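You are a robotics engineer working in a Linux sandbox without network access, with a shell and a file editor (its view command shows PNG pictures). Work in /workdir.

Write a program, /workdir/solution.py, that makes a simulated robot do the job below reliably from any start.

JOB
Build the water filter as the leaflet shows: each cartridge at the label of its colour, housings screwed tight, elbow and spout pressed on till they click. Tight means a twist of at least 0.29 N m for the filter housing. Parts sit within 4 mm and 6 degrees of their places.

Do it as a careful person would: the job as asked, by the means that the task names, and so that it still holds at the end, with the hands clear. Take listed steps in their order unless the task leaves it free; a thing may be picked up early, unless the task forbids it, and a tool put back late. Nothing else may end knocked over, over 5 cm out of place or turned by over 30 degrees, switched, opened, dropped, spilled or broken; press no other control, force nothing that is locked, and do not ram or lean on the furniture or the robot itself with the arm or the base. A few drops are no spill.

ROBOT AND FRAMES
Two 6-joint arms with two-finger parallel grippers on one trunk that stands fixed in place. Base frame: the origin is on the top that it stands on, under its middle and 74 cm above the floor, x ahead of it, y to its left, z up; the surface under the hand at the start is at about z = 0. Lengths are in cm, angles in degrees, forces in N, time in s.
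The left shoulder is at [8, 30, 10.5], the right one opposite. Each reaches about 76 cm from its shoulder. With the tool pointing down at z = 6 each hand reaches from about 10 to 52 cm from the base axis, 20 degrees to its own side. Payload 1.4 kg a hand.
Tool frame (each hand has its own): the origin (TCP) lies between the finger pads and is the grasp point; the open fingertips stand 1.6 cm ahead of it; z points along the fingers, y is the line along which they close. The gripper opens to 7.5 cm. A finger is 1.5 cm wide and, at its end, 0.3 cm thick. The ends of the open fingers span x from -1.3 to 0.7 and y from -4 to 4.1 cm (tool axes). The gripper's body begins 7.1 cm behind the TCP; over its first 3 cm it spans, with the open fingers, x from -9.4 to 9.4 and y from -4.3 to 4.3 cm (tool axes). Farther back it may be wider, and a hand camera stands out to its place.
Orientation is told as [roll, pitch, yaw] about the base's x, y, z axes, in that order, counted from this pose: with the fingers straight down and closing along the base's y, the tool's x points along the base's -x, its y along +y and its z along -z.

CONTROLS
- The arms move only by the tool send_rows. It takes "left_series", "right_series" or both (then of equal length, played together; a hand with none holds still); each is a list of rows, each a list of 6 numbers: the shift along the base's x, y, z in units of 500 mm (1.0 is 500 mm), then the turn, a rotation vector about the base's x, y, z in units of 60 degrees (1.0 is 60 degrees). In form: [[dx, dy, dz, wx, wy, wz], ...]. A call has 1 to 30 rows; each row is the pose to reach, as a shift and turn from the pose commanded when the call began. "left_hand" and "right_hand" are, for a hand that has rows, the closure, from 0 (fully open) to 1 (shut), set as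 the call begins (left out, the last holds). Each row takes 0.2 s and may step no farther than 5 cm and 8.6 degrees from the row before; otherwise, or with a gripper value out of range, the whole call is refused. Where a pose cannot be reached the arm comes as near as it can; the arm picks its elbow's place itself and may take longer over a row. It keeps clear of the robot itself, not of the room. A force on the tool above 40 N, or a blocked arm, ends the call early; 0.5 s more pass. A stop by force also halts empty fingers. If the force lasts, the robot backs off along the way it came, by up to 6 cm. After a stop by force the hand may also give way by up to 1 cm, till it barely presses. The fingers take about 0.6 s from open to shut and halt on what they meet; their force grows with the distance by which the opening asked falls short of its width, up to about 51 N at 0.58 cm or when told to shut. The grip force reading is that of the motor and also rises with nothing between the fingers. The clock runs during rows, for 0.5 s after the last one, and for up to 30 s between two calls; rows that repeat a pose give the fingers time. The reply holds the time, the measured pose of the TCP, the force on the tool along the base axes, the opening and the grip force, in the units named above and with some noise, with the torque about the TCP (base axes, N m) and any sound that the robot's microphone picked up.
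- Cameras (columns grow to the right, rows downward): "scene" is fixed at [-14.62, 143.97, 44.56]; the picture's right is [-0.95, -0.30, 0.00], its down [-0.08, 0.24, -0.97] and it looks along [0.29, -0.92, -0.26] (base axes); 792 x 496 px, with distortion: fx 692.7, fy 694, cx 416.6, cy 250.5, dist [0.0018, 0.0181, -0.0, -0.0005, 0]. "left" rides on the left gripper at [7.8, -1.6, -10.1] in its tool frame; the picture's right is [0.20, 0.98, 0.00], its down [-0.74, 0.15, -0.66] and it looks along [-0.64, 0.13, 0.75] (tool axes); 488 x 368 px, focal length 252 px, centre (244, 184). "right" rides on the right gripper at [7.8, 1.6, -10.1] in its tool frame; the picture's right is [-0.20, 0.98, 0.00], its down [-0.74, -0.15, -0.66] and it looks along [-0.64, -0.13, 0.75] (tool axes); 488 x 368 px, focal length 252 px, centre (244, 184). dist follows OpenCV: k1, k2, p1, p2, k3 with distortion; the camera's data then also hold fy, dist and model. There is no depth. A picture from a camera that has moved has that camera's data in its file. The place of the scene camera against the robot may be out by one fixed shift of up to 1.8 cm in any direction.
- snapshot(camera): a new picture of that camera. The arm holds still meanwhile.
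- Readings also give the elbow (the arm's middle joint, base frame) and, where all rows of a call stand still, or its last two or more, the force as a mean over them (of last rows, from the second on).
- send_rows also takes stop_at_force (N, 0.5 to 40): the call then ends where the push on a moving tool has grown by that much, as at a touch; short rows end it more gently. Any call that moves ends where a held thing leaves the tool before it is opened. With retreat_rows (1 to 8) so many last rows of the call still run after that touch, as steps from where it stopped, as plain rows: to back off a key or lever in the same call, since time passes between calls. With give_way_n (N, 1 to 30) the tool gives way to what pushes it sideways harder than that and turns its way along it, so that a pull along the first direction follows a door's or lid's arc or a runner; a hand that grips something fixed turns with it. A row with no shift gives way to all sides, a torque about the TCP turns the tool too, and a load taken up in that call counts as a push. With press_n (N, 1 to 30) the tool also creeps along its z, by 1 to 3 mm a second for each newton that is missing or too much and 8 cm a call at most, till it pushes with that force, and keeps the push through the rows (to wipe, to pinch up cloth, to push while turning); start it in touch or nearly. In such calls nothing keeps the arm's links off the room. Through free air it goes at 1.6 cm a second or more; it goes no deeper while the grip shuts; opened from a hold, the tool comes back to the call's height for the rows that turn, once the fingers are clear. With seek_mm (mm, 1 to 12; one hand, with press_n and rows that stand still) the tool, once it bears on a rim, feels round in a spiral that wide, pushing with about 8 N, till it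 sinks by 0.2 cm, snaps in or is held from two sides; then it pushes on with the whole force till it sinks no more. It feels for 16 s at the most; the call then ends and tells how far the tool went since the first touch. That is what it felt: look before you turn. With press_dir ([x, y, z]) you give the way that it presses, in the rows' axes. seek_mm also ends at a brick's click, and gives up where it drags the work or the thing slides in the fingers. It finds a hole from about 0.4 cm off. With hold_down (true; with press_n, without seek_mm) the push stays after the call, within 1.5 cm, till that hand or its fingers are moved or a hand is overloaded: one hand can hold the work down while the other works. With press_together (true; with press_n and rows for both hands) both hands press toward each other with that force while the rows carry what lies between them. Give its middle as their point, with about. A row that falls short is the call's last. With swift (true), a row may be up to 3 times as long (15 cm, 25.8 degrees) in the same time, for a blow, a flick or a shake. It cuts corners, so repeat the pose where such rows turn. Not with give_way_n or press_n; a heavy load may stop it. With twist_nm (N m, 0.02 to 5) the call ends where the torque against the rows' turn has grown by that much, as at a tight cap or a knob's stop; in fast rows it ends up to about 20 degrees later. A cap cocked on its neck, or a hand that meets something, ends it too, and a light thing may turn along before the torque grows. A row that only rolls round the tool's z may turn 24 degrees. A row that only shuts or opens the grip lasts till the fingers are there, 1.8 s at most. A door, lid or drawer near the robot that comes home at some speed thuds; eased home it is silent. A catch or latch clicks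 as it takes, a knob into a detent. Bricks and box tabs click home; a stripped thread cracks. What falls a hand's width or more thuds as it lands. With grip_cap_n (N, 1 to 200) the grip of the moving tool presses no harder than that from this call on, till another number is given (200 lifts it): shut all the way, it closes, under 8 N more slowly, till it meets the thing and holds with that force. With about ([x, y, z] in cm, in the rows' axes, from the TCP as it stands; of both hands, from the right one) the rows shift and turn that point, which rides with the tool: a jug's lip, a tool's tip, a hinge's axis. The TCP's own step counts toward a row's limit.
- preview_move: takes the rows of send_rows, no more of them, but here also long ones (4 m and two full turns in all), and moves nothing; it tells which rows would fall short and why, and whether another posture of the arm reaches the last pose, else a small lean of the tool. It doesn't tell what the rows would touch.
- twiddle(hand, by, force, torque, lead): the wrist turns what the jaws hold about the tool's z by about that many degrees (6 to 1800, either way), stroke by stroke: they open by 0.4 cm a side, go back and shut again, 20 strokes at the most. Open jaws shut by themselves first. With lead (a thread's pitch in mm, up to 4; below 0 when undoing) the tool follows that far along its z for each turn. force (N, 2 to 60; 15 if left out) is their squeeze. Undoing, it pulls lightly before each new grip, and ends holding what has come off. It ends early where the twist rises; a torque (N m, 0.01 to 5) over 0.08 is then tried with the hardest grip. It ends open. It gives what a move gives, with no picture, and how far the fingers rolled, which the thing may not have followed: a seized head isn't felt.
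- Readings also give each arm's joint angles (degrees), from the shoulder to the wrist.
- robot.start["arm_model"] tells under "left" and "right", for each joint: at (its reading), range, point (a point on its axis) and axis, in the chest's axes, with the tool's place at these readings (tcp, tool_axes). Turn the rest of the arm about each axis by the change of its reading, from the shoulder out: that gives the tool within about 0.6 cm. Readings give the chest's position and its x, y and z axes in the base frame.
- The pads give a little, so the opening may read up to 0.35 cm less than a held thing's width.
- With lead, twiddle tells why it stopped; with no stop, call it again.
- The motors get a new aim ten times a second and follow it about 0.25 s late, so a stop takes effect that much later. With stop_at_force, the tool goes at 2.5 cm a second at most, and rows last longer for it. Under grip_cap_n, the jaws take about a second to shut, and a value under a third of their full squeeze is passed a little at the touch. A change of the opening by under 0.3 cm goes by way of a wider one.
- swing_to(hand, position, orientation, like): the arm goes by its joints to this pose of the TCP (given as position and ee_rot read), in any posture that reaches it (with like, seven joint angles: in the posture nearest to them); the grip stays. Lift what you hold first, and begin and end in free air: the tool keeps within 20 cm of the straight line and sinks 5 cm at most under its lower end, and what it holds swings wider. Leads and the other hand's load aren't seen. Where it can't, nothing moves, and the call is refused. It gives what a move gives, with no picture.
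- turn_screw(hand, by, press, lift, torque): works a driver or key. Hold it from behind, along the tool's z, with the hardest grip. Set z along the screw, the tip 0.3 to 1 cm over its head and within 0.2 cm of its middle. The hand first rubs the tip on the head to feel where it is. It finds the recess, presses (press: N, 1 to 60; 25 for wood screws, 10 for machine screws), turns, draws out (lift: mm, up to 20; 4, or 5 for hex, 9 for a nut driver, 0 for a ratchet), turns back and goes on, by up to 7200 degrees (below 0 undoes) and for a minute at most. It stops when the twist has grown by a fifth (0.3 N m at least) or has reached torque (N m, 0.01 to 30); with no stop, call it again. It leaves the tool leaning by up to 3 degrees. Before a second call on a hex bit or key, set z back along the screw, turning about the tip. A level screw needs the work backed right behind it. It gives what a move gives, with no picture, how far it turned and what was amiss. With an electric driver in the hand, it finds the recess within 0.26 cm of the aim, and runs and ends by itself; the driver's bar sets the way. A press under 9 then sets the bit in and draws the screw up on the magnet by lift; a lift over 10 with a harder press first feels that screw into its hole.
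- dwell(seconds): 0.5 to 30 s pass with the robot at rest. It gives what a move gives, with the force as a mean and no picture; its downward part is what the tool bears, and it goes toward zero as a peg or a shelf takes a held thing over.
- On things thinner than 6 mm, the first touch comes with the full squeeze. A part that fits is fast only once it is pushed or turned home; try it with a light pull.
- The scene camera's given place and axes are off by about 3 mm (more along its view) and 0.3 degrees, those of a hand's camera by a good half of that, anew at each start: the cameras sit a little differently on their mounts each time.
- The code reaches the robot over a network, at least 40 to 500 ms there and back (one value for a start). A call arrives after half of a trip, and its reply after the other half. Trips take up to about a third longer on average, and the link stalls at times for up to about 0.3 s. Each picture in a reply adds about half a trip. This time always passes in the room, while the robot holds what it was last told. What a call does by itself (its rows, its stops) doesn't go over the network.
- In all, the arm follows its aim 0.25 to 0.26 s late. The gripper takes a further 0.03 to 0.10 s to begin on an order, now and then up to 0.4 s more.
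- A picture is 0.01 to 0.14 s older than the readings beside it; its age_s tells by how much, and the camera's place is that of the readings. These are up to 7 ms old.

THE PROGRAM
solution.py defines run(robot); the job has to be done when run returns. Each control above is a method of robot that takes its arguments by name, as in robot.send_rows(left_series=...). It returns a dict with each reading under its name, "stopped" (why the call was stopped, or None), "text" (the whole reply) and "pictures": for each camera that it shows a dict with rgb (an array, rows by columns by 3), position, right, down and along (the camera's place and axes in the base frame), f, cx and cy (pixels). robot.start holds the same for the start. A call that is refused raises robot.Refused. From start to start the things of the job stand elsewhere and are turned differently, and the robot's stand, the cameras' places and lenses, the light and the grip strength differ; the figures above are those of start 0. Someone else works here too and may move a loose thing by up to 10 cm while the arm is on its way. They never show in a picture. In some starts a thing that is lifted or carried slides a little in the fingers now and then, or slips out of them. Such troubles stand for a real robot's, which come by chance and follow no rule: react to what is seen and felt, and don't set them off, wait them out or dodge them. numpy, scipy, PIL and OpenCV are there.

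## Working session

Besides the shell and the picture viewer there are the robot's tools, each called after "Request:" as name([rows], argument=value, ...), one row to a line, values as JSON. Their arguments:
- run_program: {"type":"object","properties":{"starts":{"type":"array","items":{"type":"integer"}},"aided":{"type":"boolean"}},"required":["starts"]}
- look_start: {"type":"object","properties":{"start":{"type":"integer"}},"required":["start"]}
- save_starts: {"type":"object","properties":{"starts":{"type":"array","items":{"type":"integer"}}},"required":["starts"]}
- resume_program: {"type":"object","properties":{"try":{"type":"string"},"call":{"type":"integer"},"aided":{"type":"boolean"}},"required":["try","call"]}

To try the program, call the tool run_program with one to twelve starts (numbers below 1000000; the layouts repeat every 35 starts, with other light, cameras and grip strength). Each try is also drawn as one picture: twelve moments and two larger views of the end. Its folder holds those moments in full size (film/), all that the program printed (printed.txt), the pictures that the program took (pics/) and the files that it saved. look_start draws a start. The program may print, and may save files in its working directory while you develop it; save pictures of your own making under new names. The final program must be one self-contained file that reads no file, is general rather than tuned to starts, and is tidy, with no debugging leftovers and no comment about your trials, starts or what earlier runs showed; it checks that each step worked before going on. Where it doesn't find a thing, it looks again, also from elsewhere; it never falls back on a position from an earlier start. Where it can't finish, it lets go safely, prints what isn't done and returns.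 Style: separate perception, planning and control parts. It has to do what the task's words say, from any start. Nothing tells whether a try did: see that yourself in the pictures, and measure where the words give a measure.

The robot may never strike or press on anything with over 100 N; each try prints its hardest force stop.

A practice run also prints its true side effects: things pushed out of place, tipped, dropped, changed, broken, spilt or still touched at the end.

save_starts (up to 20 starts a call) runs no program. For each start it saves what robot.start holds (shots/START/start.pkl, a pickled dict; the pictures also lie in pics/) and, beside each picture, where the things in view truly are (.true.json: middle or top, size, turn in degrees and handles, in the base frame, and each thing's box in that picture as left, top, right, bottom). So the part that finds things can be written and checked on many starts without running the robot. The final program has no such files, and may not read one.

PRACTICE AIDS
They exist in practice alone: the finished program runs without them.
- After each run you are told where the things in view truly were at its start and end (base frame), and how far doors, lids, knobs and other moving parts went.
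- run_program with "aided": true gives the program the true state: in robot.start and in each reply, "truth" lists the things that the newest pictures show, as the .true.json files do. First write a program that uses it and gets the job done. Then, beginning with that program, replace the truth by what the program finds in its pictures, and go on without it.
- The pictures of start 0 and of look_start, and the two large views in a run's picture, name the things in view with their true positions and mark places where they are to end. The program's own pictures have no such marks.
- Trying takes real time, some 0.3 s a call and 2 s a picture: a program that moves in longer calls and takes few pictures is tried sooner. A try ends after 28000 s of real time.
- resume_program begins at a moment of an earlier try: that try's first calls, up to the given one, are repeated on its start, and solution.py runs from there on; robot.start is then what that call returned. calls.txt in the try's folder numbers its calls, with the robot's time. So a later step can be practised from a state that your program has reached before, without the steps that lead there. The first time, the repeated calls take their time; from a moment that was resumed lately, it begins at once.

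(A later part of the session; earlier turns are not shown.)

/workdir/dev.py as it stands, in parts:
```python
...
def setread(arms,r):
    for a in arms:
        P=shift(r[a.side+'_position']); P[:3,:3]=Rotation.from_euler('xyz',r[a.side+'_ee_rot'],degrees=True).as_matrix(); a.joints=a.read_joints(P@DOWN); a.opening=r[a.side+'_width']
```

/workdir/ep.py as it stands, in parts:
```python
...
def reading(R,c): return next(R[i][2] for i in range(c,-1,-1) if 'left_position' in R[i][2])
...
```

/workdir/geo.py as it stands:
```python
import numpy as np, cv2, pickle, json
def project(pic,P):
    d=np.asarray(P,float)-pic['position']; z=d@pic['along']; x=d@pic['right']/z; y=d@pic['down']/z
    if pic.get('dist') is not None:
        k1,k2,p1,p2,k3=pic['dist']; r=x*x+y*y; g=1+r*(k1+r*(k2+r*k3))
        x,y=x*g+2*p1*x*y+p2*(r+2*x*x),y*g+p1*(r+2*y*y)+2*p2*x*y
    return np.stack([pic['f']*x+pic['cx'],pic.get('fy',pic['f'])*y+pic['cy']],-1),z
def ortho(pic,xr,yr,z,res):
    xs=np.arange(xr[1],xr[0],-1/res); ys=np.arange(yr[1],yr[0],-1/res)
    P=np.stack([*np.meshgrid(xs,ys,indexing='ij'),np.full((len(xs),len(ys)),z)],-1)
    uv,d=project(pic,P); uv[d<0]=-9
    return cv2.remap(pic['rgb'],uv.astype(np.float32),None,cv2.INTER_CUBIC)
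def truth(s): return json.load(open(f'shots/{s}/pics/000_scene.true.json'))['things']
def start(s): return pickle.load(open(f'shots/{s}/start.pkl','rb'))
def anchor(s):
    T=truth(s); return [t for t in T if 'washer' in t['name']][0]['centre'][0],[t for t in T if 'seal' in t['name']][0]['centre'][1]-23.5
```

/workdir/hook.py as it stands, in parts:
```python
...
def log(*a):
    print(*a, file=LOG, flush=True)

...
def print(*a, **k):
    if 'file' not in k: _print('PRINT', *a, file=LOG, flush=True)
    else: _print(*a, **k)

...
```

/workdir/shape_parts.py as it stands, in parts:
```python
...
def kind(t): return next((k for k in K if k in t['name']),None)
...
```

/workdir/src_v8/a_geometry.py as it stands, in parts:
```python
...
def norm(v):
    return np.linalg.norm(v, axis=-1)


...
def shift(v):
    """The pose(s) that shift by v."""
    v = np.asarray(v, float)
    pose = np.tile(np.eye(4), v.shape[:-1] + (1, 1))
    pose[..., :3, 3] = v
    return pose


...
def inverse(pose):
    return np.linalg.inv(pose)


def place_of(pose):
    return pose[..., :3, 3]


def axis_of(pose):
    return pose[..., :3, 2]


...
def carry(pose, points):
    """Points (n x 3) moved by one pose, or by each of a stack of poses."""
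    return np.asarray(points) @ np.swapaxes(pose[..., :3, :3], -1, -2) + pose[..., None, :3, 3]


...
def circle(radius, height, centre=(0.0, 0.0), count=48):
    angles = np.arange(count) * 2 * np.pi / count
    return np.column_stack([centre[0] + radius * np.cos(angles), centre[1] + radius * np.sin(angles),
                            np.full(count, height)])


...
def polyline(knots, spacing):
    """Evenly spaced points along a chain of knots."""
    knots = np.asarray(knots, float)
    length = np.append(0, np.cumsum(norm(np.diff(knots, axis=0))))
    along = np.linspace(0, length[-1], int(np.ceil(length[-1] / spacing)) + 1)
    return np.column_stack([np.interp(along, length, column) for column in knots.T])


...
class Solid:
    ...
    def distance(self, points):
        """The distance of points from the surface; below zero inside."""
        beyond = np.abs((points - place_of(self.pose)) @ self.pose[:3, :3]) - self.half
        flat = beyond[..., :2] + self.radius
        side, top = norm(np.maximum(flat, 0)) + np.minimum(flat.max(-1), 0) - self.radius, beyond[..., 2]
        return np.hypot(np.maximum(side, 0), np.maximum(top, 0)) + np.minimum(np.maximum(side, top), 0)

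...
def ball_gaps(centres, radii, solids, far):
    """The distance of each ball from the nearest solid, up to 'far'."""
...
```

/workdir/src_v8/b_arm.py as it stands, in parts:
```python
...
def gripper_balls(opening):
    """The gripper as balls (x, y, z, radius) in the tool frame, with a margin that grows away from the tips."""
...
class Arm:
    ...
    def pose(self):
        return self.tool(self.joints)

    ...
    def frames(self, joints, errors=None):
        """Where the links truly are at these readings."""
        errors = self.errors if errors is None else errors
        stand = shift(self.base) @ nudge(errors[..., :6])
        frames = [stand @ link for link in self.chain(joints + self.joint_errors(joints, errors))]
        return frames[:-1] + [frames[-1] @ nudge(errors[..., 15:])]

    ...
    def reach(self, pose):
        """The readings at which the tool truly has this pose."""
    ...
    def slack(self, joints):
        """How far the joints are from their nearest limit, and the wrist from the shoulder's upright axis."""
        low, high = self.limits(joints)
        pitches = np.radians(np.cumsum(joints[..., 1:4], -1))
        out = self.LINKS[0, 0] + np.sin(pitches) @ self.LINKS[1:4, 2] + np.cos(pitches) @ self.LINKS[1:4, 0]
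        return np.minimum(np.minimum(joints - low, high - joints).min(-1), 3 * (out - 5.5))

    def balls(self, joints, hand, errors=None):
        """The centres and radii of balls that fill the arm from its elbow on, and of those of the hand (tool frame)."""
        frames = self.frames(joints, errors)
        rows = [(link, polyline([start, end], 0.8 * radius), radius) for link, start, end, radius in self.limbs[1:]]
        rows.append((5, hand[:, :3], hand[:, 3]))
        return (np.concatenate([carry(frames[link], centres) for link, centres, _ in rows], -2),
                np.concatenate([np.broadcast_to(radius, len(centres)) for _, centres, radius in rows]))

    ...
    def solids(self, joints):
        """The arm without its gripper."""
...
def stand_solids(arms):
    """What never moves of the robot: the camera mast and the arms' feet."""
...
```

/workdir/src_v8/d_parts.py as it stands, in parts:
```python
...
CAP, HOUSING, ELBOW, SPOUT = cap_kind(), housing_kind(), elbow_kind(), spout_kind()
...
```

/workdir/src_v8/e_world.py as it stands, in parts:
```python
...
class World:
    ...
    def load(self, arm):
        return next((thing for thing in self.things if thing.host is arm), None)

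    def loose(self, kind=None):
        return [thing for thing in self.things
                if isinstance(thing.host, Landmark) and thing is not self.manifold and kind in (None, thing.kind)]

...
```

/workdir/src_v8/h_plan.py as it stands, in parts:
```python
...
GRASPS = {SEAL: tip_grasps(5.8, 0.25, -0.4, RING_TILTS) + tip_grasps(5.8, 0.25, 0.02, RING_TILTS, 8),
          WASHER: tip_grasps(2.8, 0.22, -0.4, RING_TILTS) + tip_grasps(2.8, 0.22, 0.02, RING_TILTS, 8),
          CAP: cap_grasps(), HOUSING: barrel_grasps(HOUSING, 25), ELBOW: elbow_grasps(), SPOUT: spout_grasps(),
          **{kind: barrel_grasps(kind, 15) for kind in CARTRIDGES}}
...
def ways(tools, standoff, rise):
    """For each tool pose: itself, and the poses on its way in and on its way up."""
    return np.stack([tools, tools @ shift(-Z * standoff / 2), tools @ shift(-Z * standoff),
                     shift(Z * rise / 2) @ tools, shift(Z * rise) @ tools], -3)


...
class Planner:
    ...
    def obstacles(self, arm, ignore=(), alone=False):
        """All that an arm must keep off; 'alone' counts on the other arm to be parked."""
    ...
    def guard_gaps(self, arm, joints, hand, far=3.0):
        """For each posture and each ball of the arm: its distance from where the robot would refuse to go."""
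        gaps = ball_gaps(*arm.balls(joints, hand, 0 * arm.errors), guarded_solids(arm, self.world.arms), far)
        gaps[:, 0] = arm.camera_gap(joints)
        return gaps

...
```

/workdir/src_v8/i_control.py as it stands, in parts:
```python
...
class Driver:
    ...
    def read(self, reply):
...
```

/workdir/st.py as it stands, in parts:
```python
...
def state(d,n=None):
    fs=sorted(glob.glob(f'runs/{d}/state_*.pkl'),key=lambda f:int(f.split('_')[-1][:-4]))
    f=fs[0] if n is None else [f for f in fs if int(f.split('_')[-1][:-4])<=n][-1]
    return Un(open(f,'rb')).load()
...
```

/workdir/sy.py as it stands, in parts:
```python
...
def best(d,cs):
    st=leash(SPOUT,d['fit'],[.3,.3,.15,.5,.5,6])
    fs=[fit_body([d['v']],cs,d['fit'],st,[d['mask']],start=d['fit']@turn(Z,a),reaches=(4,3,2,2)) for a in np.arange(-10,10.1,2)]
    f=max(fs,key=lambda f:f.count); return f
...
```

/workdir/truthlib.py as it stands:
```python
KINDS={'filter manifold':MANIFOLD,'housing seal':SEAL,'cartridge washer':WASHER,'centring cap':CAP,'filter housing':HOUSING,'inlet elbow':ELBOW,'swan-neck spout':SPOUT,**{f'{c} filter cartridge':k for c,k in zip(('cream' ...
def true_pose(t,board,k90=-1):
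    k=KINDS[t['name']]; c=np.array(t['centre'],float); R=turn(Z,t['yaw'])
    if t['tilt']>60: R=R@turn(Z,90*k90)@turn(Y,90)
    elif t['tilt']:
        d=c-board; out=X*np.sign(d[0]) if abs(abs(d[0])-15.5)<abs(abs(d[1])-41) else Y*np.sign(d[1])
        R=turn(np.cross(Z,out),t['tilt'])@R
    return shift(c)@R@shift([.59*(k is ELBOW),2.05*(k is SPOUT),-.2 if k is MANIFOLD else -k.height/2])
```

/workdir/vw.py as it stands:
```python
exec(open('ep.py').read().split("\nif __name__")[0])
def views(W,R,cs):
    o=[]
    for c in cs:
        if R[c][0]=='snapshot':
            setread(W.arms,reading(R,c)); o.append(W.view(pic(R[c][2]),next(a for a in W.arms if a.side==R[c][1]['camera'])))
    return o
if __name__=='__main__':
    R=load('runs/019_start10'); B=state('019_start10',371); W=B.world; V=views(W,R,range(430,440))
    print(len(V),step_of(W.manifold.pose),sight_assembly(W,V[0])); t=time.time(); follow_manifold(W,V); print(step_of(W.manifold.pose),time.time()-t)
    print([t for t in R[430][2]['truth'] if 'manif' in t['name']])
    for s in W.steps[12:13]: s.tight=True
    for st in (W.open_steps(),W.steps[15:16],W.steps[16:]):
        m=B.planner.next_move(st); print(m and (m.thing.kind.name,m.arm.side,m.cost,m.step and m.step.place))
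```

```bash
cd /workdir && sed -n 53,75p src/b_arm.py; sed -n 128,160p src/b_arm.py; grep -n "def ball_gaps" -A16 src/a_geometry.py; cat > t18.py <<'EOF'
exec(open('vw.py').read().split("\nif __name__")[0])
for run,cs,side in (('025_start126',(207,214,228,229,230),1),):
  R=load('runs/'+run); B=state(run,cs[-1]); W=B.world; arm=W.arms[side]
  for c in cs:
    setread(W.arms,reading(R,c)); F=arm.frames(arm.joints); link,a,b,r=arm.limbs[0]; P=carry(F[link],polyline([a,b],.5))
    o=sorted((min(s.distance(P).min() for s in t.solids()),t.kind.name,t.middle) for t in W.things)[:1]
    print(c,arm.joints,o,[round(s.distance(P).min(),1) for s in stand_solids(W.arms)])
EOF
python t18.py; grep -n "leant" runs/0{1[5-9],2}*/log.txt | cut -d: -f1 | uniq -c
```

```text
    # Shift and tilt of the stand, offsets of the joints, their sag per N m, shift and turn of the hand.
    ERROR_SPREAD = np.array([1, 1, 0.7, 0.5, 0.5, 0.01, 1, 1, 1, 3, 3, 3, 0.1, 0.15, 0.4, 0.2, 0.2, 0.4, 0.3, 0.3, 0.3])

    def __init__(self, side, base):
        self.side = side
        self.base = np.asarray(base, float)
        self.mount = camera_mount(side)
        self.errors = np.zeros(len(self.ERROR_SPREAD))
        self.joints = self.home = np.zeros(6)
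        self.opening = FULL_OPENING
        self.camera = camera = [8.4, -1.7 * SIDES[side], -10.9]
        # Upper arm, elbow, forearm, wrist, gripper motor, camera and its stalk: link, two ends, radius.
        self.limbs = ((1, [0, 0, -19], [0, 0, -5], 4.6), (2, [6, 0, -24.5], [1.5, 0, -21.5], 6.0),
                      (2, [0, 0, -17], [0, 0, 0], 4.2), (3, [-3.5, 0, -7.4], [-6, 0, 0], 4.2),
                      (5, [-4.4, 0, -10], [-4.4, 0, -17], 3.7), (5, camera, np.add(camera, [0.3, 0, -0.3]), 2.3),
                      (5, [-1.5, 0, -12.5], camera, 1.3))

    @property
    def pose(self):
        return self.tool(self.joints)

    def chain(self, joints):
        """The frames at the ends of the six links, counted from the arm's base; the last is the tool's."""
        joints = true
        for _ in range(3):
            joints = true - self.joint_errors(joints, self.errors)
        return joints

    def limits(self, joints):
        """The least and greatest readings near a posture; the joints' true angles have to be in range, too."""
        ahead = self.read_joints(self.tool(joints)) - joints
        return self.LOW + np.maximum(0, -ahead - 1.5), self.HIGH - np.maximum(0, ahead - 1.5)

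    def within(self, joints, beyond=0.0):
        """The posture with each joint brought into its range, or to so far beyond it."""
        low, high = self.limits(joints)
        return np.clip(joints, low - beyond, high + beyond)

    def slack(self, joints):
        """How far the joints are from their nearest limit, and the wrist from the shoulder's upright axis."""
        low, high = self.limits(joints)
        pitches = np.radians(np.cumsum(joints[..., 1:4], -1))
        out = self.LINKS[0, 0] + np.sin(pitches) @ self.LINKS[1:4, 2] + np.cos(pitches) @ self.LINKS[1:4, 0]
        return np.minimum(np.minimum(joints - low, high - joints).min(-1), 3 * (out - 5.5))

    def balls(self, joints, hand, errors=None):
        """The centres and radii of balls that fill the arm from its elbow on, and of those of the hand (tool frame)."""
        frames = self.frames(joints, errors)
        rows = [(link, polyline([start, end], 0.8 * radius), radius) for link, start, end, radius in self.limbs[1:]]
        rows.append((5, hand[:, :3], hand[:, 3]))
        return (np.concatenate([carry(frames[link], centres) for link, centres, _ in rows], -2),
                np.concatenate([np.broadcast_to(radius, len(centres)) for _, centres, radius in rows]))

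    def camera_gap(self, joints):
        """How far the hand's camera keeps from the upper arm, as the motors tell it."""
        frames = self.chain(joints)
194:def ball_gaps(centres, radii, solids, far):
195-    """The distance of each ball from the nearest solid, up to 'far'."""
196-    points, sizes = centres.reshape(-1, 3), np.broadcast_to(radii, centres.shape[:-1]).ravel()
197-    low, high = (points.T - sizes - far).copy(), (points.T + sizes + far).copy()
198-    lowest, highest = low.min(1), high.max(1)
199-    gaps = np.full(len(points), far)
200-    for solid in solids:
201-        least, most = solid.bounds()
202-        if np.all((lowest < most) & (highest > least)):
203-            near = np.flatnonzero(((low < most[:, None]) & (high > least[:, None])).all(0))
204-            gaps[near] = np.minimum(gaps[near], solid.distance(points[near]) - sizes[near])
205-    return gaps.reshape(centres.shape[:-1])
207 [ 53.86  26.58  80.35  66.98 -11.99  66.61] [(np.float64(5.581879601062789), 'housing', array([ 13.25, -21.35,   6.21]))] [np.float64(25.3), np.float64(23.6), np.float64(24.8), np.float64(48.3), np.float64(50.7), np.float64(47.3), np.float64(16.4), np.float64(8.7), np.float64(1.7)]
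214 [ 57.75   6.58 115.07  20.16  -5.19  -0.91] [(np.float64(7.533854346168396), 'housing', array([ 13.25, -21.35,   6.21]))] [np.float64(26.8), np.float64(25.1), np.float64(26.5), np.float64(50.4), np.float64(53.7), np.float64(51.8), np.float64(17.1), np.float64(9.4), np.float64(2.4)]
228 [51.97 39.94 34.17 81.07  1.15 10.18] [(np.float64(4.198985634333781), 'housing', array([ 13.25, -21.35,   6.21]))] [np.float64(24.3), np.float64(22.7), np.float64(23.9), np.float64(45.8), np.float64(47.4), np.float64(44.2), np.float64(15.4), np.float64(8.1), np.float64(1.6)]
229 [51.96 40.16 33.63 81.1   1.02 10.32] [(np.float64(4.176631504498957), 'housing', array([ 13.25, -21.35,   6.21]))] [np.float64(24.3), np.float64(22.6), np.float64(23.9), np.float64(45.7), np.float64(47.3), np.float64(44.1), np.float64(15.4), np.float64(8.1), np.float64(1.6)]
230 [52.13 39.79 29.42 84.74  1.04 10.49] [(np.float64(4.218642729781549), 'housing', array([ 13.25, -21.35,   6.21]))] [np.float64(24.3), np.float64(22.6), np.float64(23.9), np.float64(45.8), np.float64(47.4), np.float64(44.2), np.float64(15.5), np.float64(8.1), np.float64(1.6)]
     18 runs/018_start16/log.txt
      9 runs/024_start110/log.txt
      4 runs/025_start126/log.txt
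```

```bash
cd /workdir && T=1 W=150 ./ll 025_start118 715 790 | cut -c1-150
```

```text
#439 t678 r n3 S15 [13.2,7.28,25.94] F [1.3,3.2,4.1] T [-0.04,0.01,-0.01] w 5.5 58.3 
#440 t679 r n3 S15 [13.29,7.23,25.5] F [0.5,3.4,2.8] T [-0.03,0.0,-0.03] w 5.5 57.5 
#441 t683 r n12 S15 [13.77,7.67,17.44] F [0.7,3.9,0.2] T [-0.1,0.01,-0.05] w 5.5 57.9 
#442 t685 r n4 S15 [13.9,7.54,16.49] F [1.1,2.9,3.0] T [-0.46,0.06,-0.07] w 5.5 58.0 
 SLIDE housing True [0.05 0.1 0.15]
#443 t686 r n3 {right_hand: 0.02} [13.92,7.73,16.56] F [0.8,1.4,1.7] T [-0.1,0.02,-0.01] w 7.29 0.1 
#444 t687 r n5 [13.85,4.86,20.84] F [-2.0,-0.7,-3.7] T [0.09,-0.02,-0.09] w 7.29 0.1 
#445s fit manifold sup 0.97 n 10 moved [ 0.07 -0.01 0. ] turn 0.2 tilt 4.1
 fit housing sup 0.65 n 38 moved [ 0.05 -0.05 0.17] turn 0.3 tilt 4.0
 fit housing sup 0.58 n 9 moved [0.09 0.08 0.04] turn 0.4 tilt 3.8
 fit cap sup 0.95 n 36 moved [-0.06 -0.05 0.09] turn 0.5 tilt 4.3
 fit housing sup 0.65 n 38 moved [ 0.05 -0.03 0.06] turn 0.3 tilt 4.0
 SITS housing True [ 0.02 0.05 0.06 -0.33 0.08 0. ]
=== ADVANCE housing 2 call 445 cpu 35
 mem 241 MB wall 21
#446 t692 r n19 [28.74,-30.0,56.54] F [0.8,2.5,1.5] T [-0.04,-0.04,-0.04] w 7.29 0.1 
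#447 t697 l n21 {left_hand: 0.06} [14.65,6.41,19.46] F [0.2,0.8,-0.6] T [-0.05,0.06,0.01] w 6.96 0.0 
#448s fit manifold sup 0.97 n 86 moved [-0.13 0.05 0.01] turn 0.2 tilt 4.0
 fit housing sup 0.75 n 78 moved [-0.03 -0.14 0.1 ] turn 1.2 tilt 4.7
 SITS housing True [ 0.14 -0.01 0.1 0.81 -0.83 -0. ]
#449 t699 l n5 [15.1,5.77,15.59] F [-0.4,0.3,1.4] T [0.05,-0.01,0.05] w 6.96 0.1 
#450 t703 l n15 [14.71,5.64,15.57] F [-0.3,-1.6,1.2] T [0.06,0.01,-0.11] w 6.96 0.1 
#451 t704 l n3 {grip_cap_n: 200,left_hand: 1.0} [14.64,5.62,15.58] F [0.5,-0.7,2.4] T [0.04,-0.01,0.0] w 5.45 57.6 
#452 t705 l n2 {left_hand: 1.0} [14.64,5.62,15.58] F [0.0,-1.0,1.5] T [0.08,0.0,0.04] w 5.45 58.1 
#453 t710 l n25 {twist_nm: 0.27} [15.11,5.39,15.56] F [-1.2,2.1,0.7] T [0.21,-0.04,0.04] w 5.45 57.8 
#454 t711 l n2 {left_hand: 0.06} [15.06,5.36,15.34] F [0.5,-0.8,-0.6] T [0.0,-0.02,-0.02] w 6.95 0.1 
#455 t717 l n27 [14.53,5.65,15.28] F [-0.1,3.6,-3.3] T [-0.06,0.02,-0.06] w 6.95 0.0 
#456 t719 l n3 {grip_cap_n: 200,left_hand: 1.0} [14.57,5.6,15.3] F [0.7,0.6,0.1] T [-0.29,-0.01,-0.04] w 5.51 58.3 
#457 t720 l n2 {left_hand: 1.0} [14.57,5.6,15.3] F [-0.4,1.1,-1.1] T [-0.24,-0.03,-0.02] w 5.51 57.9 
#458 t726 l n25 {twist_nm: 0.27} [15.31,5.43,15.32] F [0.9,1.7,0.4] T [-0.05,0.02,0.1] w 5.51 57.5 
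#459 t727 l n2 {left_hand: 0.06} [15.34,5.48,15.3] F [0.2,1.6,-0.9] T [-0.03,-0.01,-0.01] w 7.0 0.1 
#460 t733 l n27 [14.69,5.59,15.26] F [-1.0,3.5,-3.4] T [0.01,0.01,-0.01] w 7.0 0.2 
#461 t735 l n3 {grip_cap_n: 200,left_hand: 1.0} [14.62,5.61,15.26] F [0.2,1.1,0.3] T [-0.06,-0.04,-0.01] w 5.46 58.4 
#462 t736 l n2 {left_hand: 1.0} [14.62,5.61,15.26] F [0.8,0.5,0.5] T [-0.07,-0.04,-0.01] w 5.46 58.0 
#463 t742 l n25 {twist_nm: 0.27} [15.26,5.42,15.26] F [0.0,1.7,2.9] T [-0.53,-0.04,0.04] w 5.46 57.8 
#464 t743 l n2 {left_hand: 0.06} [15.29,5.33,15.24] F [0.7,-1.4,0.6] T [0.04,0.09,-0.02] w 7.08 0.0 
#465 t749 l n27 [14.67,5.57,15.16] F [-1.5,2.3,-3.1] T [0.01,-0.06,-0.04] w 7.08 0.0 
#466 t750 l n3 {grip_cap_n: 200,left_hand: 1.0} [14.64,5.61,15.17] F [-0.7,1.0,0.6] T [-0.14,-0.04,0.0] w 5.52 57.9 
#467 t751 l n2 {left_hand: 1.0} [14.64,5.61,15.17] F [-0.8,0.1,0.5] T [-0.1,-0.07,-0.02] w 5.52 57.9 
#468 t758 l n25 {twist_nm: 0.27} [15.27,5.42,15.15] F [-1.7,4.8,-0.6] T [-0.46,-0.1,0.09] w 5.52 58.4 
#469 t759 l n2 {left_hand: 0.06} [15.22,5.41,15.17] F [0.9,3.0,-1.7] T [0.01,0.02,-0.03] w 7.01 0.1 
#470 t765 l n27 [14.62,5.62,15.03] F [-1.1,1.1,-2.6] T [-0.04,0.04,-0.06] w 7.01 0.1 
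#471 t766 l n3 {grip_cap_n: 200,left_hand: 1.0} [14.62,5.61,15.04] F [-0.6,0.1,0.2] T [-0.16,-0.05,-0.02] w 5.41 57.4 
#472 t768 l n2 {left_hand: 1.0} [14.62,5.61,15.04] F [-1.0,1.6,-0.7] T [-0.18,-0.04,-0.01] w 5.41 58.1 
#473 t772 l n19 {twist_nm: 0.27} [15.0,5.79,15.07] F [-0.6,0.8,1.2] T [-0.21,-0.07,0.09] w 5.41 57.9 
#474 t777 l n19 {twist_nm: 0.27} [15.28,5.41,15.05] F [-0.7,2.6,0.5] T [-0.61,0.0,0.01] w 5.41 58.1 
#475 t778 l n2 {left_hand: 0.06} [15.31,5.42,15.02] F [-0.3,2.4,-1.1] T [-0.02,-0.03,0.01] w 7.03 0.2 
#476 t784 l n27 [14.62,5.61,14.87] F [-0.7,3.0,-2.0] T [-0.04,0.01,0.02] w 7.03 0.1 
#477 t785 l n3 {grip_cap_n: 200,left_hand: 1.0} [14.61,5.6,14.88] F [-1.0,2.1,0.0] T [-0.22,-0.04,-0.01] w 5.5 58.4 
#478 t786 l n2 {left_hand: 1.0} [14.61,5.6,14.88] F [-0.9,2.1,-0.6] T [-0.21,-0.03,-0.03] w 5.5 57.8 
#479 t791 l n19 {twist_nm: 0.27} [15.06,5.75,14.9] F [-0.1,-2.4,3.3] T [0.06,0.01,0.01] w 5.5 58.0 
#480 t796 l n19 {twist_nm: 0.27} [15.18,5.41,14.87] F [-1.0,-0.6,2.4] T [0.77,0.07,0.15] w 5.5 57.9 
#481 t797 l n2 {left_hand: 0.06} [15.12,5.4,14.79] F [0.2,1.8,-0.6] T [-0.03,0.03,-0.03] w 7.02 0.1 
#482 t803 l n27 [14.69,5.53,14.82] F [-0.1,0.8,-0.4] T [-0.02,0.02,-0.02] w 7.02 0.0 
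#483 t804 l n3 {grip_cap_n: 200,left_hand: 1.0} [14.66,5.61,14.8] F [-0.2,1.5,-0.6] T [-0.23,-0.01,-0.02] w 5.44 57.7 
#484 t805 l n2 {left_hand: 1.0} [14.66,5.61,14.8] F [-1.1,1.3,0.3] T [-0.26,-0.05,-0.03] w 5.44 57.4 
#485 t810 l n19 {twist_nm: 0.27} [14.87,5.65,14.81] F [0.0,1.4,1.1] T [-0.21,-0.06,-0.05] w 5.42 58.0 stopped in row 17 (left hand): the torque grew b
#486 t812 l n4 [14.89,5.66,14.81] F [-0.8,-2.1,1.2] T [0.08,-0.02,0.23] w 5.42 58.5 
#487 t813 l n4 [14.84,5.63,14.82] F [-0.8,-1.4,0.9] T [0.05,-0.01,0.4] w 5.42 57.8 
#488 t814 l n4 [14.82,5.62,14.81] F [-0.3,-3.2,4.7] T [0.31,0.02,0.54] w 5.42 57.7 
#489 t816 l n4 [14.83,5.62,14.8] F [-0.4,-1.4,6.3] T [0.26,0.03,0.63] w 5.45 57.7 
#490 t817 l n2 [14.9,5.66,14.83] F [0.4,1.2,-0.7] T [-0.1,-0.12,0.1] w 5.45 58.4 
#491 t818 l n2 {left_hand: 0.06} [14.96,5.71,14.85] F [-0.8,0.5,-0.4] T [-0.04,0.0,0.05] w 7.05 0.2 
#492 t819 l n5 [15.12,5.67,14.97] F [-0.2,2.0,-1.3] T [0.0,-0.03,0.05] w 7.05 0.0 
#493 t821 l n5 [14.7,6.4,18.84] F [0.6,0.0,-1.2] T [-0.02,0.02,-0.04] w 7.05 0.1 
#494s fit manifold sup 0.97 n 86 moved [-0.41 -0.01 0.02] turn 0.6 tilt 4.1
=== ADVANCE housing 1 call 494 cpu 36
 mem 241 MB wall 29
```

```bash
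cd /workdir && grep -h "leant" runs/018_start16/log.txt runs/024_start110/log.txt | sed 's/ t[0-9].* w [0-9.]* [0-9.]*//' | cut -c1-90 | awk 'NR%4==1'; cat > t18.py <<'EOF'
exec(open('vw.py').read().split("\nif __name__")[0])
import re
for d in sorted(glob.glob('runs/02[0145]_*')):
  run=d[5:]; L=open(d+'/log.txt').read(); cs=[int(c) for c in re.findall(r'ADVANCE .* call (\d+)',L)]
  R=load(d); best={}
  for c0,c1 in zip(cs,cs[1:]+[len(R)-1]):
    W=state(run,c0).world
    for arm in W.arms:
      T=[t for t in W.things if t.kind.height>7 and norm((t.middle-arm.base)[:2])<17 and t.host is not arm]
      if not T: continue
      for c in range(c0+1,c1+1):
        if R[c][0]!='send_rows' or isinstance(R[c][2],str) or arm.side+'_series' not in R[c][1]: continue
        setread(W.arms,R[c][2]); F=arm.frames(arm.joints)[1]
        for t in T:
            P=carry(inverse(F),carry(t.pose,circle(t.kind.radius,t.kind.height-.7)))+26.4*Z
            dist=np.hypot(norm(P[:,:2]),np.minimum(P[:,2],0)); i=dist.argmin(); k=('leant' in R[c][2]['text'],arm.side)
            if dist[i]<best.get(k,(7,))[0]: best[k]=(dist[i].round(1),c,t.kind.name,P[i].round(1),arm.joints[:2].round())
  for k,v in best.items(): print(run,*k,*v)
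EOF
python t18.py
```

```text
#251 the left upper arm leant on something, up to 8 N
#255 the left upper arm leant on something, up to 39 N | hardest press of base, trunk or a
#263 the left upper arm leant on something, up to 27 N | hardest press of base, trunk or a
#269 the left upper arm leant on something, up to 44 N | hardest press of base, trunk or a
#278 the left upper arm leant on something, up to 49 N | hardest press of base, trunk or a
#686 the left upper arm leant on something, up to 37 N | hardest press of base, trunk or a
#728 the left upper arm leant on something, up to 10 N | hardest press of base, trunk or a
021_start100 False left 6.7 510 housing [6.2 2.4 4.6] [-51.  33.]
021_start84 False left 5.8 610 orange cartridge [ 5.8 -0.7  1.7] [-37.  43.]
024_start110 False left 5.4 639 housing [ 5.   2.1 10.9] [-41.  40.]
025_start119 False left 5.9 142 orange cartridge [ 5.8 -0.5  1.9] [-38.  45.]
025_start121 False left 6.5 259 orange cartridge [ 6.4  0.5 -1.3] [35. 18.]
025_start121 False right 6.0 335 housing [5.8 1.5 4.7] [58. 32.]
025_start126 False right 4.0 680 housing [4.  0.4 4. ] [50. 38.]
025_start126 True right 3.8 230 housing [3.8 0.1 4.2] [52. 40.]
```

View /workdir/runs/025_start126/film.png

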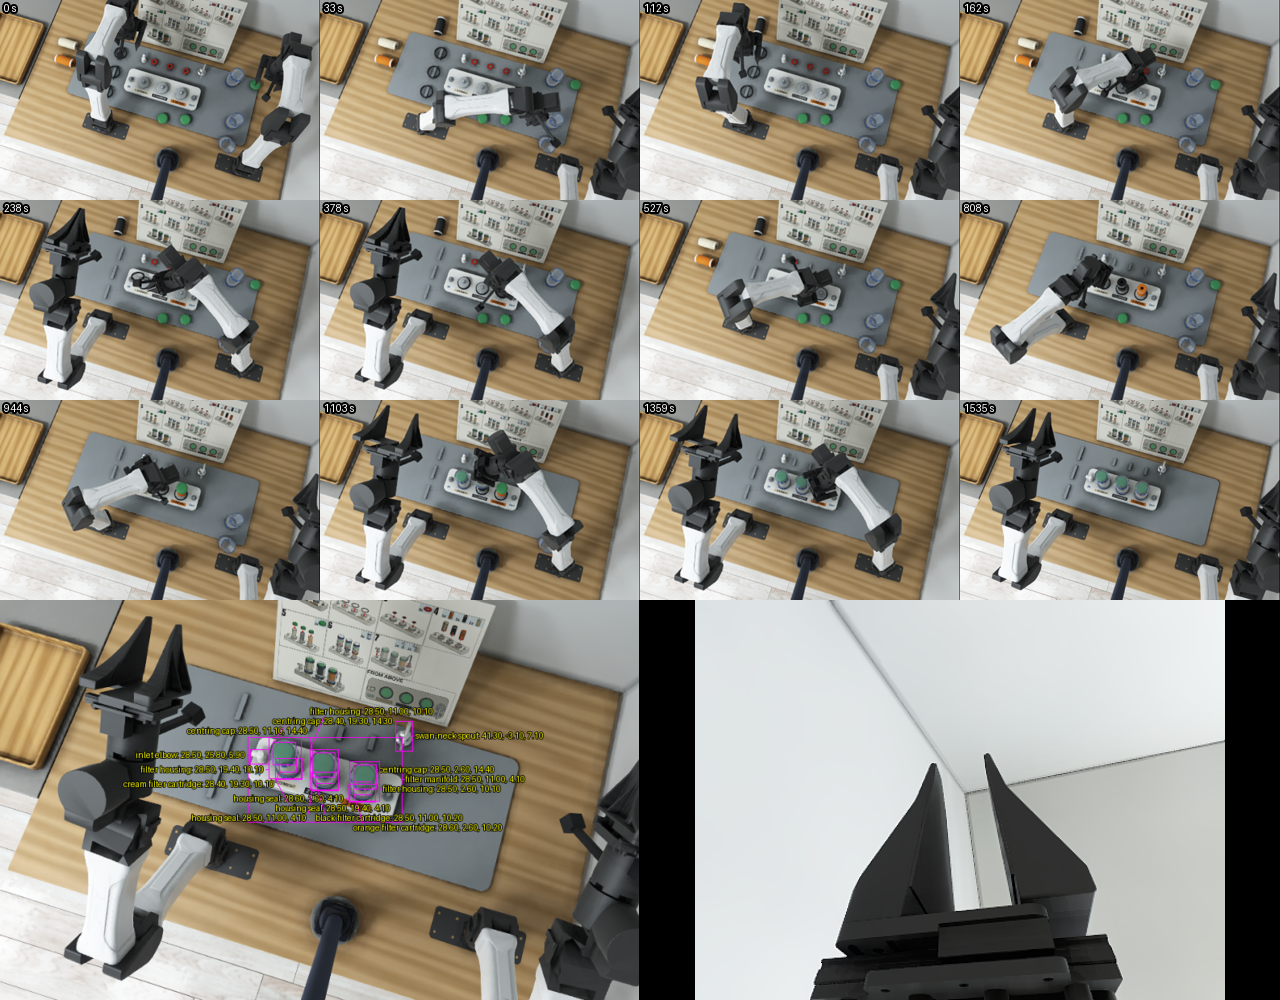

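```bash
cd /workdir && T=1 W=150 ./ll 025_start118 838 892 | grep -v "grip_cap\|n2 {[a-z]*_hand: 0.0" | cut -c1-125; cat tplan.py; cat > t19.py <<'EOF'
exec(open('vw.py').read().split("\nif __name__")[0])
B=state('025_start118',612); W=B.world; P=B.planner; e=W.loose(ELBOW)[0]; st=W.steps[-2]
print(place_of(W.manifold.pose@st.seat), axis_of(W.manifold.pose))
for dx in (0,.5,1,1.5):
  for arm in W.arms:
    o=[]
    for g in GRASPS[ELBOW]:
        if not g.exact: continue
        tools=ways((shift(X*dx)@W.manifold.pose@st.seat@g.pose)[None],g.standoff,st.entry+1.2)[0]; j=arm.reach(tools); hand=np.vstack([gripper_balls(g.opening), gripper_balls(g.width)])
        c,r=arm.balls(j,hand); a=ball_gaps(c,r,P.obstacles(arm,[e],True),3.); gg=P.guard_gaps(arm,j,hand)
        if arm.slack(j).min()>-12 and a.min()>-3: o.append(f"[t{np.degrees(np.arctan2(-g.pose[2,0],-g.pose[2,2])):.0f} y{g.pose[1,1]:.0f} sl {arm.slack(j).round()} gap {a.min():.1f}(r{r[a.min(0).argmin()]:.1f}) guard {gg.min():.1f}(r{r[gg.min(0).argmin()]:.1f},{gg.min(0).argmin()})]")
    print(dx,arm.side,*o)
EOF
python t19.py
```

```text
 mem 241 MB wall 31
#526 t869 r n4 {right_hand: 0.06} [12.73,-1.8,19.9] F [-0.9,-3.1,-1.7] T [0.05,0.0,0.0] w 7.07 0.0 
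#527s fit manifold sup 0.97 n 95 moved [-0.33 -0.1 0.02] turn 0.8 tilt 4.1
 fit housing sup 0.71 n 75 moved [-0.02 0.18 0.13] turn 0.8 tilt 4.9
 SITS housing True [-0.18 -0.02 0.13 0.72 0.28 0. ]
#528 t871 r n5 [13.0,-0.71,15.98] F [1.1,2.1,2.7] T [-0.1,0.02,0.03] w 7.07 0.0 
#529 t874 r n14 [13.46,-1.17,15.97] F [0.1,-0.8,-0.9] T [0.04,-0.02,-0.04] w 7.07 0.0 
#531 t877 r n2 {right_hand: 1.0} [13.47,-1.24,15.97] F [0.0,0.2,-0.3] T [0.1,-0.09,-0.07] w 5.49 58.1 
#532 t884 r n25 {twist_nm: 0.27} [13.14,-0.2,15.83] F [-1.8,0.8,0.8] T [-0.57,-0.08,0.07] w 5.53 58.5 
#534 t891 r n27 [13.43,-1.2,15.61] F [0.1,-3.0,-2.5] T [-0.03,-0.04,-0.03] w 7.0 0.0 
#536 t893 r n2 {right_hand: 1.0} [13.51,-1.24,15.62] F [-0.8,-0.2,1.4] T [0.16,-0.02,-0.02] w 5.46 57.6 
#537 t901 r n25 {twist_nm: 0.27} [13.54,-0.14,15.59] F [-1.5,6.1,5.7] T [-1.89,-0.39,0.04] w 5.5 58.0 
#539 t908 r n27 [13.44,-1.26,15.61] F [-0.1,-0.8,-1.2] T [-0.02,-0.07,-0.03] w 7.03 0.1 
#541 t910 r n2 {right_hand: 1.0} [13.43,-1.26,15.61] F [0.2,-1.6,0.4] T [-0.07,0.07,0.02] w 5.49 57.8 
#542 t918 r n25 {twist_nm: 0.27} [13.28,-0.21,15.48] F [-2.3,-1.4,0.2] T [-0.61,-0.2,0.07] w 5.52 57.9 
#544 t925 r n27 [13.36,-1.25,15.48] F [-0.5,-4.8,-3.6] T [0.06,-0.04,0.02] w 7.01 0.0 
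#546 t927 r n2 {right_hand: 1.0} [13.4,-1.24,15.49] F [0.0,0.1,0.6] T [-0.3,0.02,-0.05] w 5.48 58.1 
#547 t935 r n25 {twist_nm: 0.27} [13.49,-0.25,15.46] F [-2.4,5.4,4.8] T [-2.23,-0.41,-0.08] w 5.48 58.1 
#549 t942 r n26 [13.46,-1.18,15.28] F [-0.3,-3.4,-2.7] T [0.03,0.02,0.0] w 6.97 0.0 
#551 t944 r n2 {right_hand: 1.0} [13.54,-1.36,15.27] F [-0.3,0.9,1.0] T [-0.08,-0.09,-0.01] w 5.53 57.6 
#552 t949 r n19 {twist_nm: 0.27} [12.8,-1.14,15.19] F [-0.6,2.1,3.0] T [-0.13,-0.16,0.06] w 5.53 57.6 
#553 t954 r n19 {twist_nm: 0.27} [13.03,-0.26,15.2] F [-3.2,5.2,3.8] T [-1.1,-0.26,0.06] w 5.58 57.4 
#555 t962 r n27 [13.39,-1.28,15.24] F [1.6,0.8,0.7] T [-0.04,0.01,0.0] w 6.98 0.0 
#557 t964 r n2 {right_hand: 1.0} [13.42,-1.33,15.24] F [-0.6,0.9,1.4] T [-0.05,-0.04,-0.03] w 5.46 57.9 
#558 t969 r n19 {twist_nm: 0.27} [12.85,-1.14,15.2] F [-1.0,4.1,4.9] T [-0.25,-0.18,0.05] w 5.46 57.8 
#559 t974 r n19 {twist_nm: 0.27} [12.93,-0.36,15.15] F [-3.2,2.8,2.9] T [-1.5,-0.29,0.0] w 5.44 58.4 
#561 t981 r n27 [13.46,-1.26,15.16] F [0.9,-2.1,-1.4] T [-0.01,-0.04,-0.05] w 6.97 0.1 
#563 t983 r n2 {right_hand: 1.0} [13.49,-1.55,15.12] F [-0.8,-2.3,0.6] T [0.15,-0.08,0.01] w 5.47 57.8 
#564 t989 r n19 {twist_nm: 0.27} [12.37,-1.69,15.1] F [-1.1,0.7,0.6] T [-0.16,-0.21,-0.04] w 5.47 58.0 stopped in row 19 (rig
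#565 t990 r n4 [12.36,-1.69,15.09] F [0.2,-0.8,-0.2] T [0.13,-0.14,0.19] w 5.47 58.0 
#566 t992 r n4 [12.39,-1.69,15.09] F [-0.1,0.1,0.6] T [0.09,-0.17,0.36] w 5.47 57.6 
#567 t993 r n4 [12.37,-1.68,15.08] F [-0.1,1.3,3.6] T [0.06,-0.18,0.5] w 5.47 57.7 
#568 t995 r n4 [12.3,-1.66,15.05] F [-0.1,2.4,6.4] T [-0.24,-0.28,0.56] w 5.47 58.0 
#569 t996 r n2 [12.29,-1.64,15.09] F [-1.7,-3.5,-4.6] T [0.12,-0.14,-0.01] w 5.47 57.8 
#571 t998 r n3 [12.73,-0.93,15.37] F [-0.4,2.7,1.9] T [-0.05,-0.01,0.0] w 7.08 0.3 
#572 t999 r n5 [12.38,-2.05,19.48] F [0.9,0.7,-1.6] T [0.0,0.01,0.05] w 7.08 0.2 
#573s fit manifold sup 0.82 n 110 moved [-1.4 -0.25 -0.02] turn 3.2 tilt 4.2
=== ADVANCE elbow 1 call 573 cpu 39
 mem 241 MB wall 39
from dev import *
import geo,time
exec(open('truthlib.py').read())
EY={}
def mkworld(s):
    rng=np.random.default_rng(s); s%=35
    W=World(mkarms()); x0,y0=geo.anchor(s); B=shift([x0-9.5,y0,0]); W.board=Thing(BOARD,Landmark(B,B,np.eye(6))); W.uncharted=[]; W.easel=Thing(EASEL,W.board,shift([18.5,EY.get(s,0),0]))
    T=[t for t in geo.truth(s) if t['name'] in KINDS and KINDS[t['name']] not in (ELBOW,SPOUT)]
    def add(t):
        k=KINDS[t['name']]; th=Thing(k,W.landmark(k,true_pose(t,B[:3,3])))
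        if k in (ELBOW,SPOUT):
            P=np.vstack([x.cloud() for x in th.solids()])
            if min(x.distance(P).min() for x in W.fixtures()+[x for o in W.things for x in o.solids()])<1.5: return False
        W.things.append(th)
        if k is MANIFOLD: W.manifold=th
        return True
    for t in T: add(t)
    while not add(dict(name='inlet elbow',centre=[x0+rng.uniform(-4,5.5),y0+rng.uniform(10,17),2.4],yaw=rng.uniform(-180,180),tilt=0)): pass
    while not add(dict(name='swan-neck spout',centre=[x0+rng.uniform(-3,4),y0-rng.uniform(13,21),7.05],yaw=rng.uniform(-180,180),tilt=0)): pass
    for a in W.arms: a.joints=PARKED.copy(); a.errors=rng.normal(0,Arm.ERROR_SPREAD*.6)
    return W
def nm(k): return k.name[:2] if k not in CARTRIDGES else 'C'+k.name[0]
def sim(s):
    W=mkworld(s); P=Planner(W); o=[]; t0=time.time()
    for stage in leaflet():
        for it in range(12):
            todo=[st for st in stage if not st.part]
            if not todo: break
            m=P.next_move(todo)
            if not m or it==11:
                st=todo[0]; L=W.loose(st.kind)
                if L:
                    th=L[0]; o.append(f"{nm(st.kind).upper()}!!"+('src' if np.isinf(P.at_source(th).costs).all() else '')+('dst' if np.isinf(P.at_seat(th,st).costs).all() else '')+('loop' if m else '')+f"{th.middle[:2].round()}y{heading(th.pose[:,0]):.0f}")
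                else: th=Thing(st.kind,W.manifold,st.seat); W.things.append(th)
                th.host,th.seat=W.manifold,st.seat; st.part=th; continue
            th,a=m.thing,m.arm; tilt=np.degrees(np.arctan2(-m.grasp.pose[2,0],-m.grasp.pose[2,2]))
            if not m.step or m.cost>9: o.append(f"{nm(th.kind)}:{a.side[0]}{tilt:.0f}/{m.cost:.0f}"+('' if m.step else f">{m.target[0,3]:.0f},{m.target[1,3]:.0f}"+'L'*int(lying(m.target))))
            try:
                for b in W.arms:
                    if b is not a: P.route(b,PARKED,7); b.joints=PARKED.copy()
                P.route(a,P.lead_in(a,m.source@m.grasp.pose,m.grasp),m.grasp.opening)
                a.joints=a.reach(shift(Z*2.5)@m.source@m.grasp.pose); th.host,th.seat=a,inverse(m.grasp.pose)
                P.route(a,a.reach(shift(Z*(m.step.entry+2 if m.step else 2.5))@m.target@m.grasp.pose),m.grasp.width)
            except Setback as e: o.append('NOROUTE'+nm(th.kind))
            a.joints=a.reach(m.target@m.grasp.pose@shift(-Z*m.grasp.standoff))
            if m.step:
                th.host,th.seat=W.manifold,m.step.seat; m.step.part=th
                if th.kind is HOUSING:
                    try:
                        a,g,a0,a1,_=P.strokes(th)
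                        if a0-a1<120: o.append(f"[{a.side[0]}{angle_between(axis_of(g.pose),-Z):.0f} {a0-a1:.0f}]")
                    except Setback: o.append('[NONE!!]')
            else: th.rest_on(W.landmark(th.kind,m.target),m.target)
    print(s,f'{time.time()-t0:.0f}s',' '.join(o),flush=True)
if __name__=='__main__':
  for s in map(int,sys.argv[1:]): sim(s)
[15.22 20.98  4.18] [-0.09 -0.    1.  ]
0 left [t-30 y-1 sl [ 9.  4. -3.  7.  4.] gap -1.8(r1.9) guard -2.3(r1.9,42)] [t-20 y-1 sl [ 6.  5. -1.  6.  6.] gap -1.8(r1.9) guard -2.1(r1.9,38)] [t-10 y-1 sl [7. 6. 1. 7. 7.] gap -1.7(r1.9) guard -1.5(r1.7,100)] [t-0 y1 sl [20. 14.  9. 17. 14.] gap -3.0(r1.9) guard 1.8(r6.0,0)] [t-0 y-1 sl [-6. -6. -7. -6. -5.] gap -1.9(r1.9) guard -0.6(r1.7,100)] [t15 y1 sl [19. 17. 11. 19. 17.] gap -2.2(r1.7) guard 1.1(r2.3,18)] [t30 y1 sl [10.  8.  5. 10. 10.] gap -0.7(r1.9) guard 0.4(r2.3,18)] [t40 y1 sl [ 7.  5. -6.  7.  7.] gap -1.5(r1.9) guard -0.6(r1.9,47)]
0 right
0.5 left [t-30 y-1 sl [10.  5. -2.  9.  6.] gap -1.3(r1.9) guard -1.8(r1.9,42)] [t-20 y-1 sl [8. 6. 0. 8. 7.] gap -1.4(r1.9) guard -1.6(r1.9,38)] [t-10 y-1 sl [8. 7. 2. 8. 8.] gap -1.2(r1.9) guard -1.1(r1.9,34)] [t-0 y1 sl [21. 15.  9. 17. 14.] gap -3.0(r1.9) guard 2.3(r6.0,0)] [t-0 y-1 sl [-4. -4. -5. -4. -4.] gap -1.4(r1.9) guard -0.4(r1.7,100)] [t15 y1 sl [20. 17. 11. 20. 17.] gap -2.5(r1.7) guard 1.4(r2.3,18)] [t30 y1 sl [11.  9.  6. 11. 11.] gap -0.7(r1.7) guard 0.9(r2.3,18)] [t40 y1 sl [ 8.  6. -4.  8.  9.] gap -1.1(r1.9) guard -0.2(r1.9,47)]
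0.5 right
1 left [t-30 y-1 sl [12.  6. -0. 10.  7.] gap -0.8(r1.9) guard -1.3(r1.9,42)] [t-20 y-1 sl [9. 8. 1. 9. 8.] gap -0.9(r1.9) guard -1.1(r1.9,38)] [t-10 y-1 sl [9. 9. 3. 9. 9.] gap -0.8(r1.9) guard -0.8(r1.9,34)] [t-0 y-1 sl [-2. -3. -3. -2. -2.] gap -0.9(r1.9) guard -0.0(r1.7,100)] [t15 y1 sl [21. 17. 11. 21. 18.] gap -2.6(r1.7) guard 1.7(r2.3,18)] [t30 y1 sl [12. 10.  7. 12. 12.] gap -0.8(r1.7) guard 1.2(r1.9,47)] [t40 y1 sl [10.  7. -3. 10. 10.] gap -0.6(r1.9) guard 0.2(r1.9,47)]
1 right
1.5 left [t-30 y-1 sl [13.  8.  1. 12.  8.] gap -0.3(r1.9) guard -0.8(r1.9,42)] [t-20 y-1 sl [11.  9.  2. 11. 10.] gap -0.4(r1.9) guard -0.6(r1.9,38)] [t-10 y-1 sl [11.  9.  4. 11. 10.] gap -0.3(r0.2) guard -0.3(r1.9,34)] [t-0 y-1 sl [-0. -1. -2. -0. -0.] gap -0.4(r1.9) guard 0.4(r1.7,100)] [t15 y1 sl [22. 18. 12. 21. 18.] gap -2.6(r1.7) guard 2.0(r2.3,18)] [t30 y1 sl [14. 12.  7. 14. 14.] gap -0.9(r1.7) guard 1.6(r1.9,47)] [t40 y1 sl [11.  8. -2. 11. 11.] gap -0.3(r0.2) guard 0.6(r1.9,47)]
1.5 right
```

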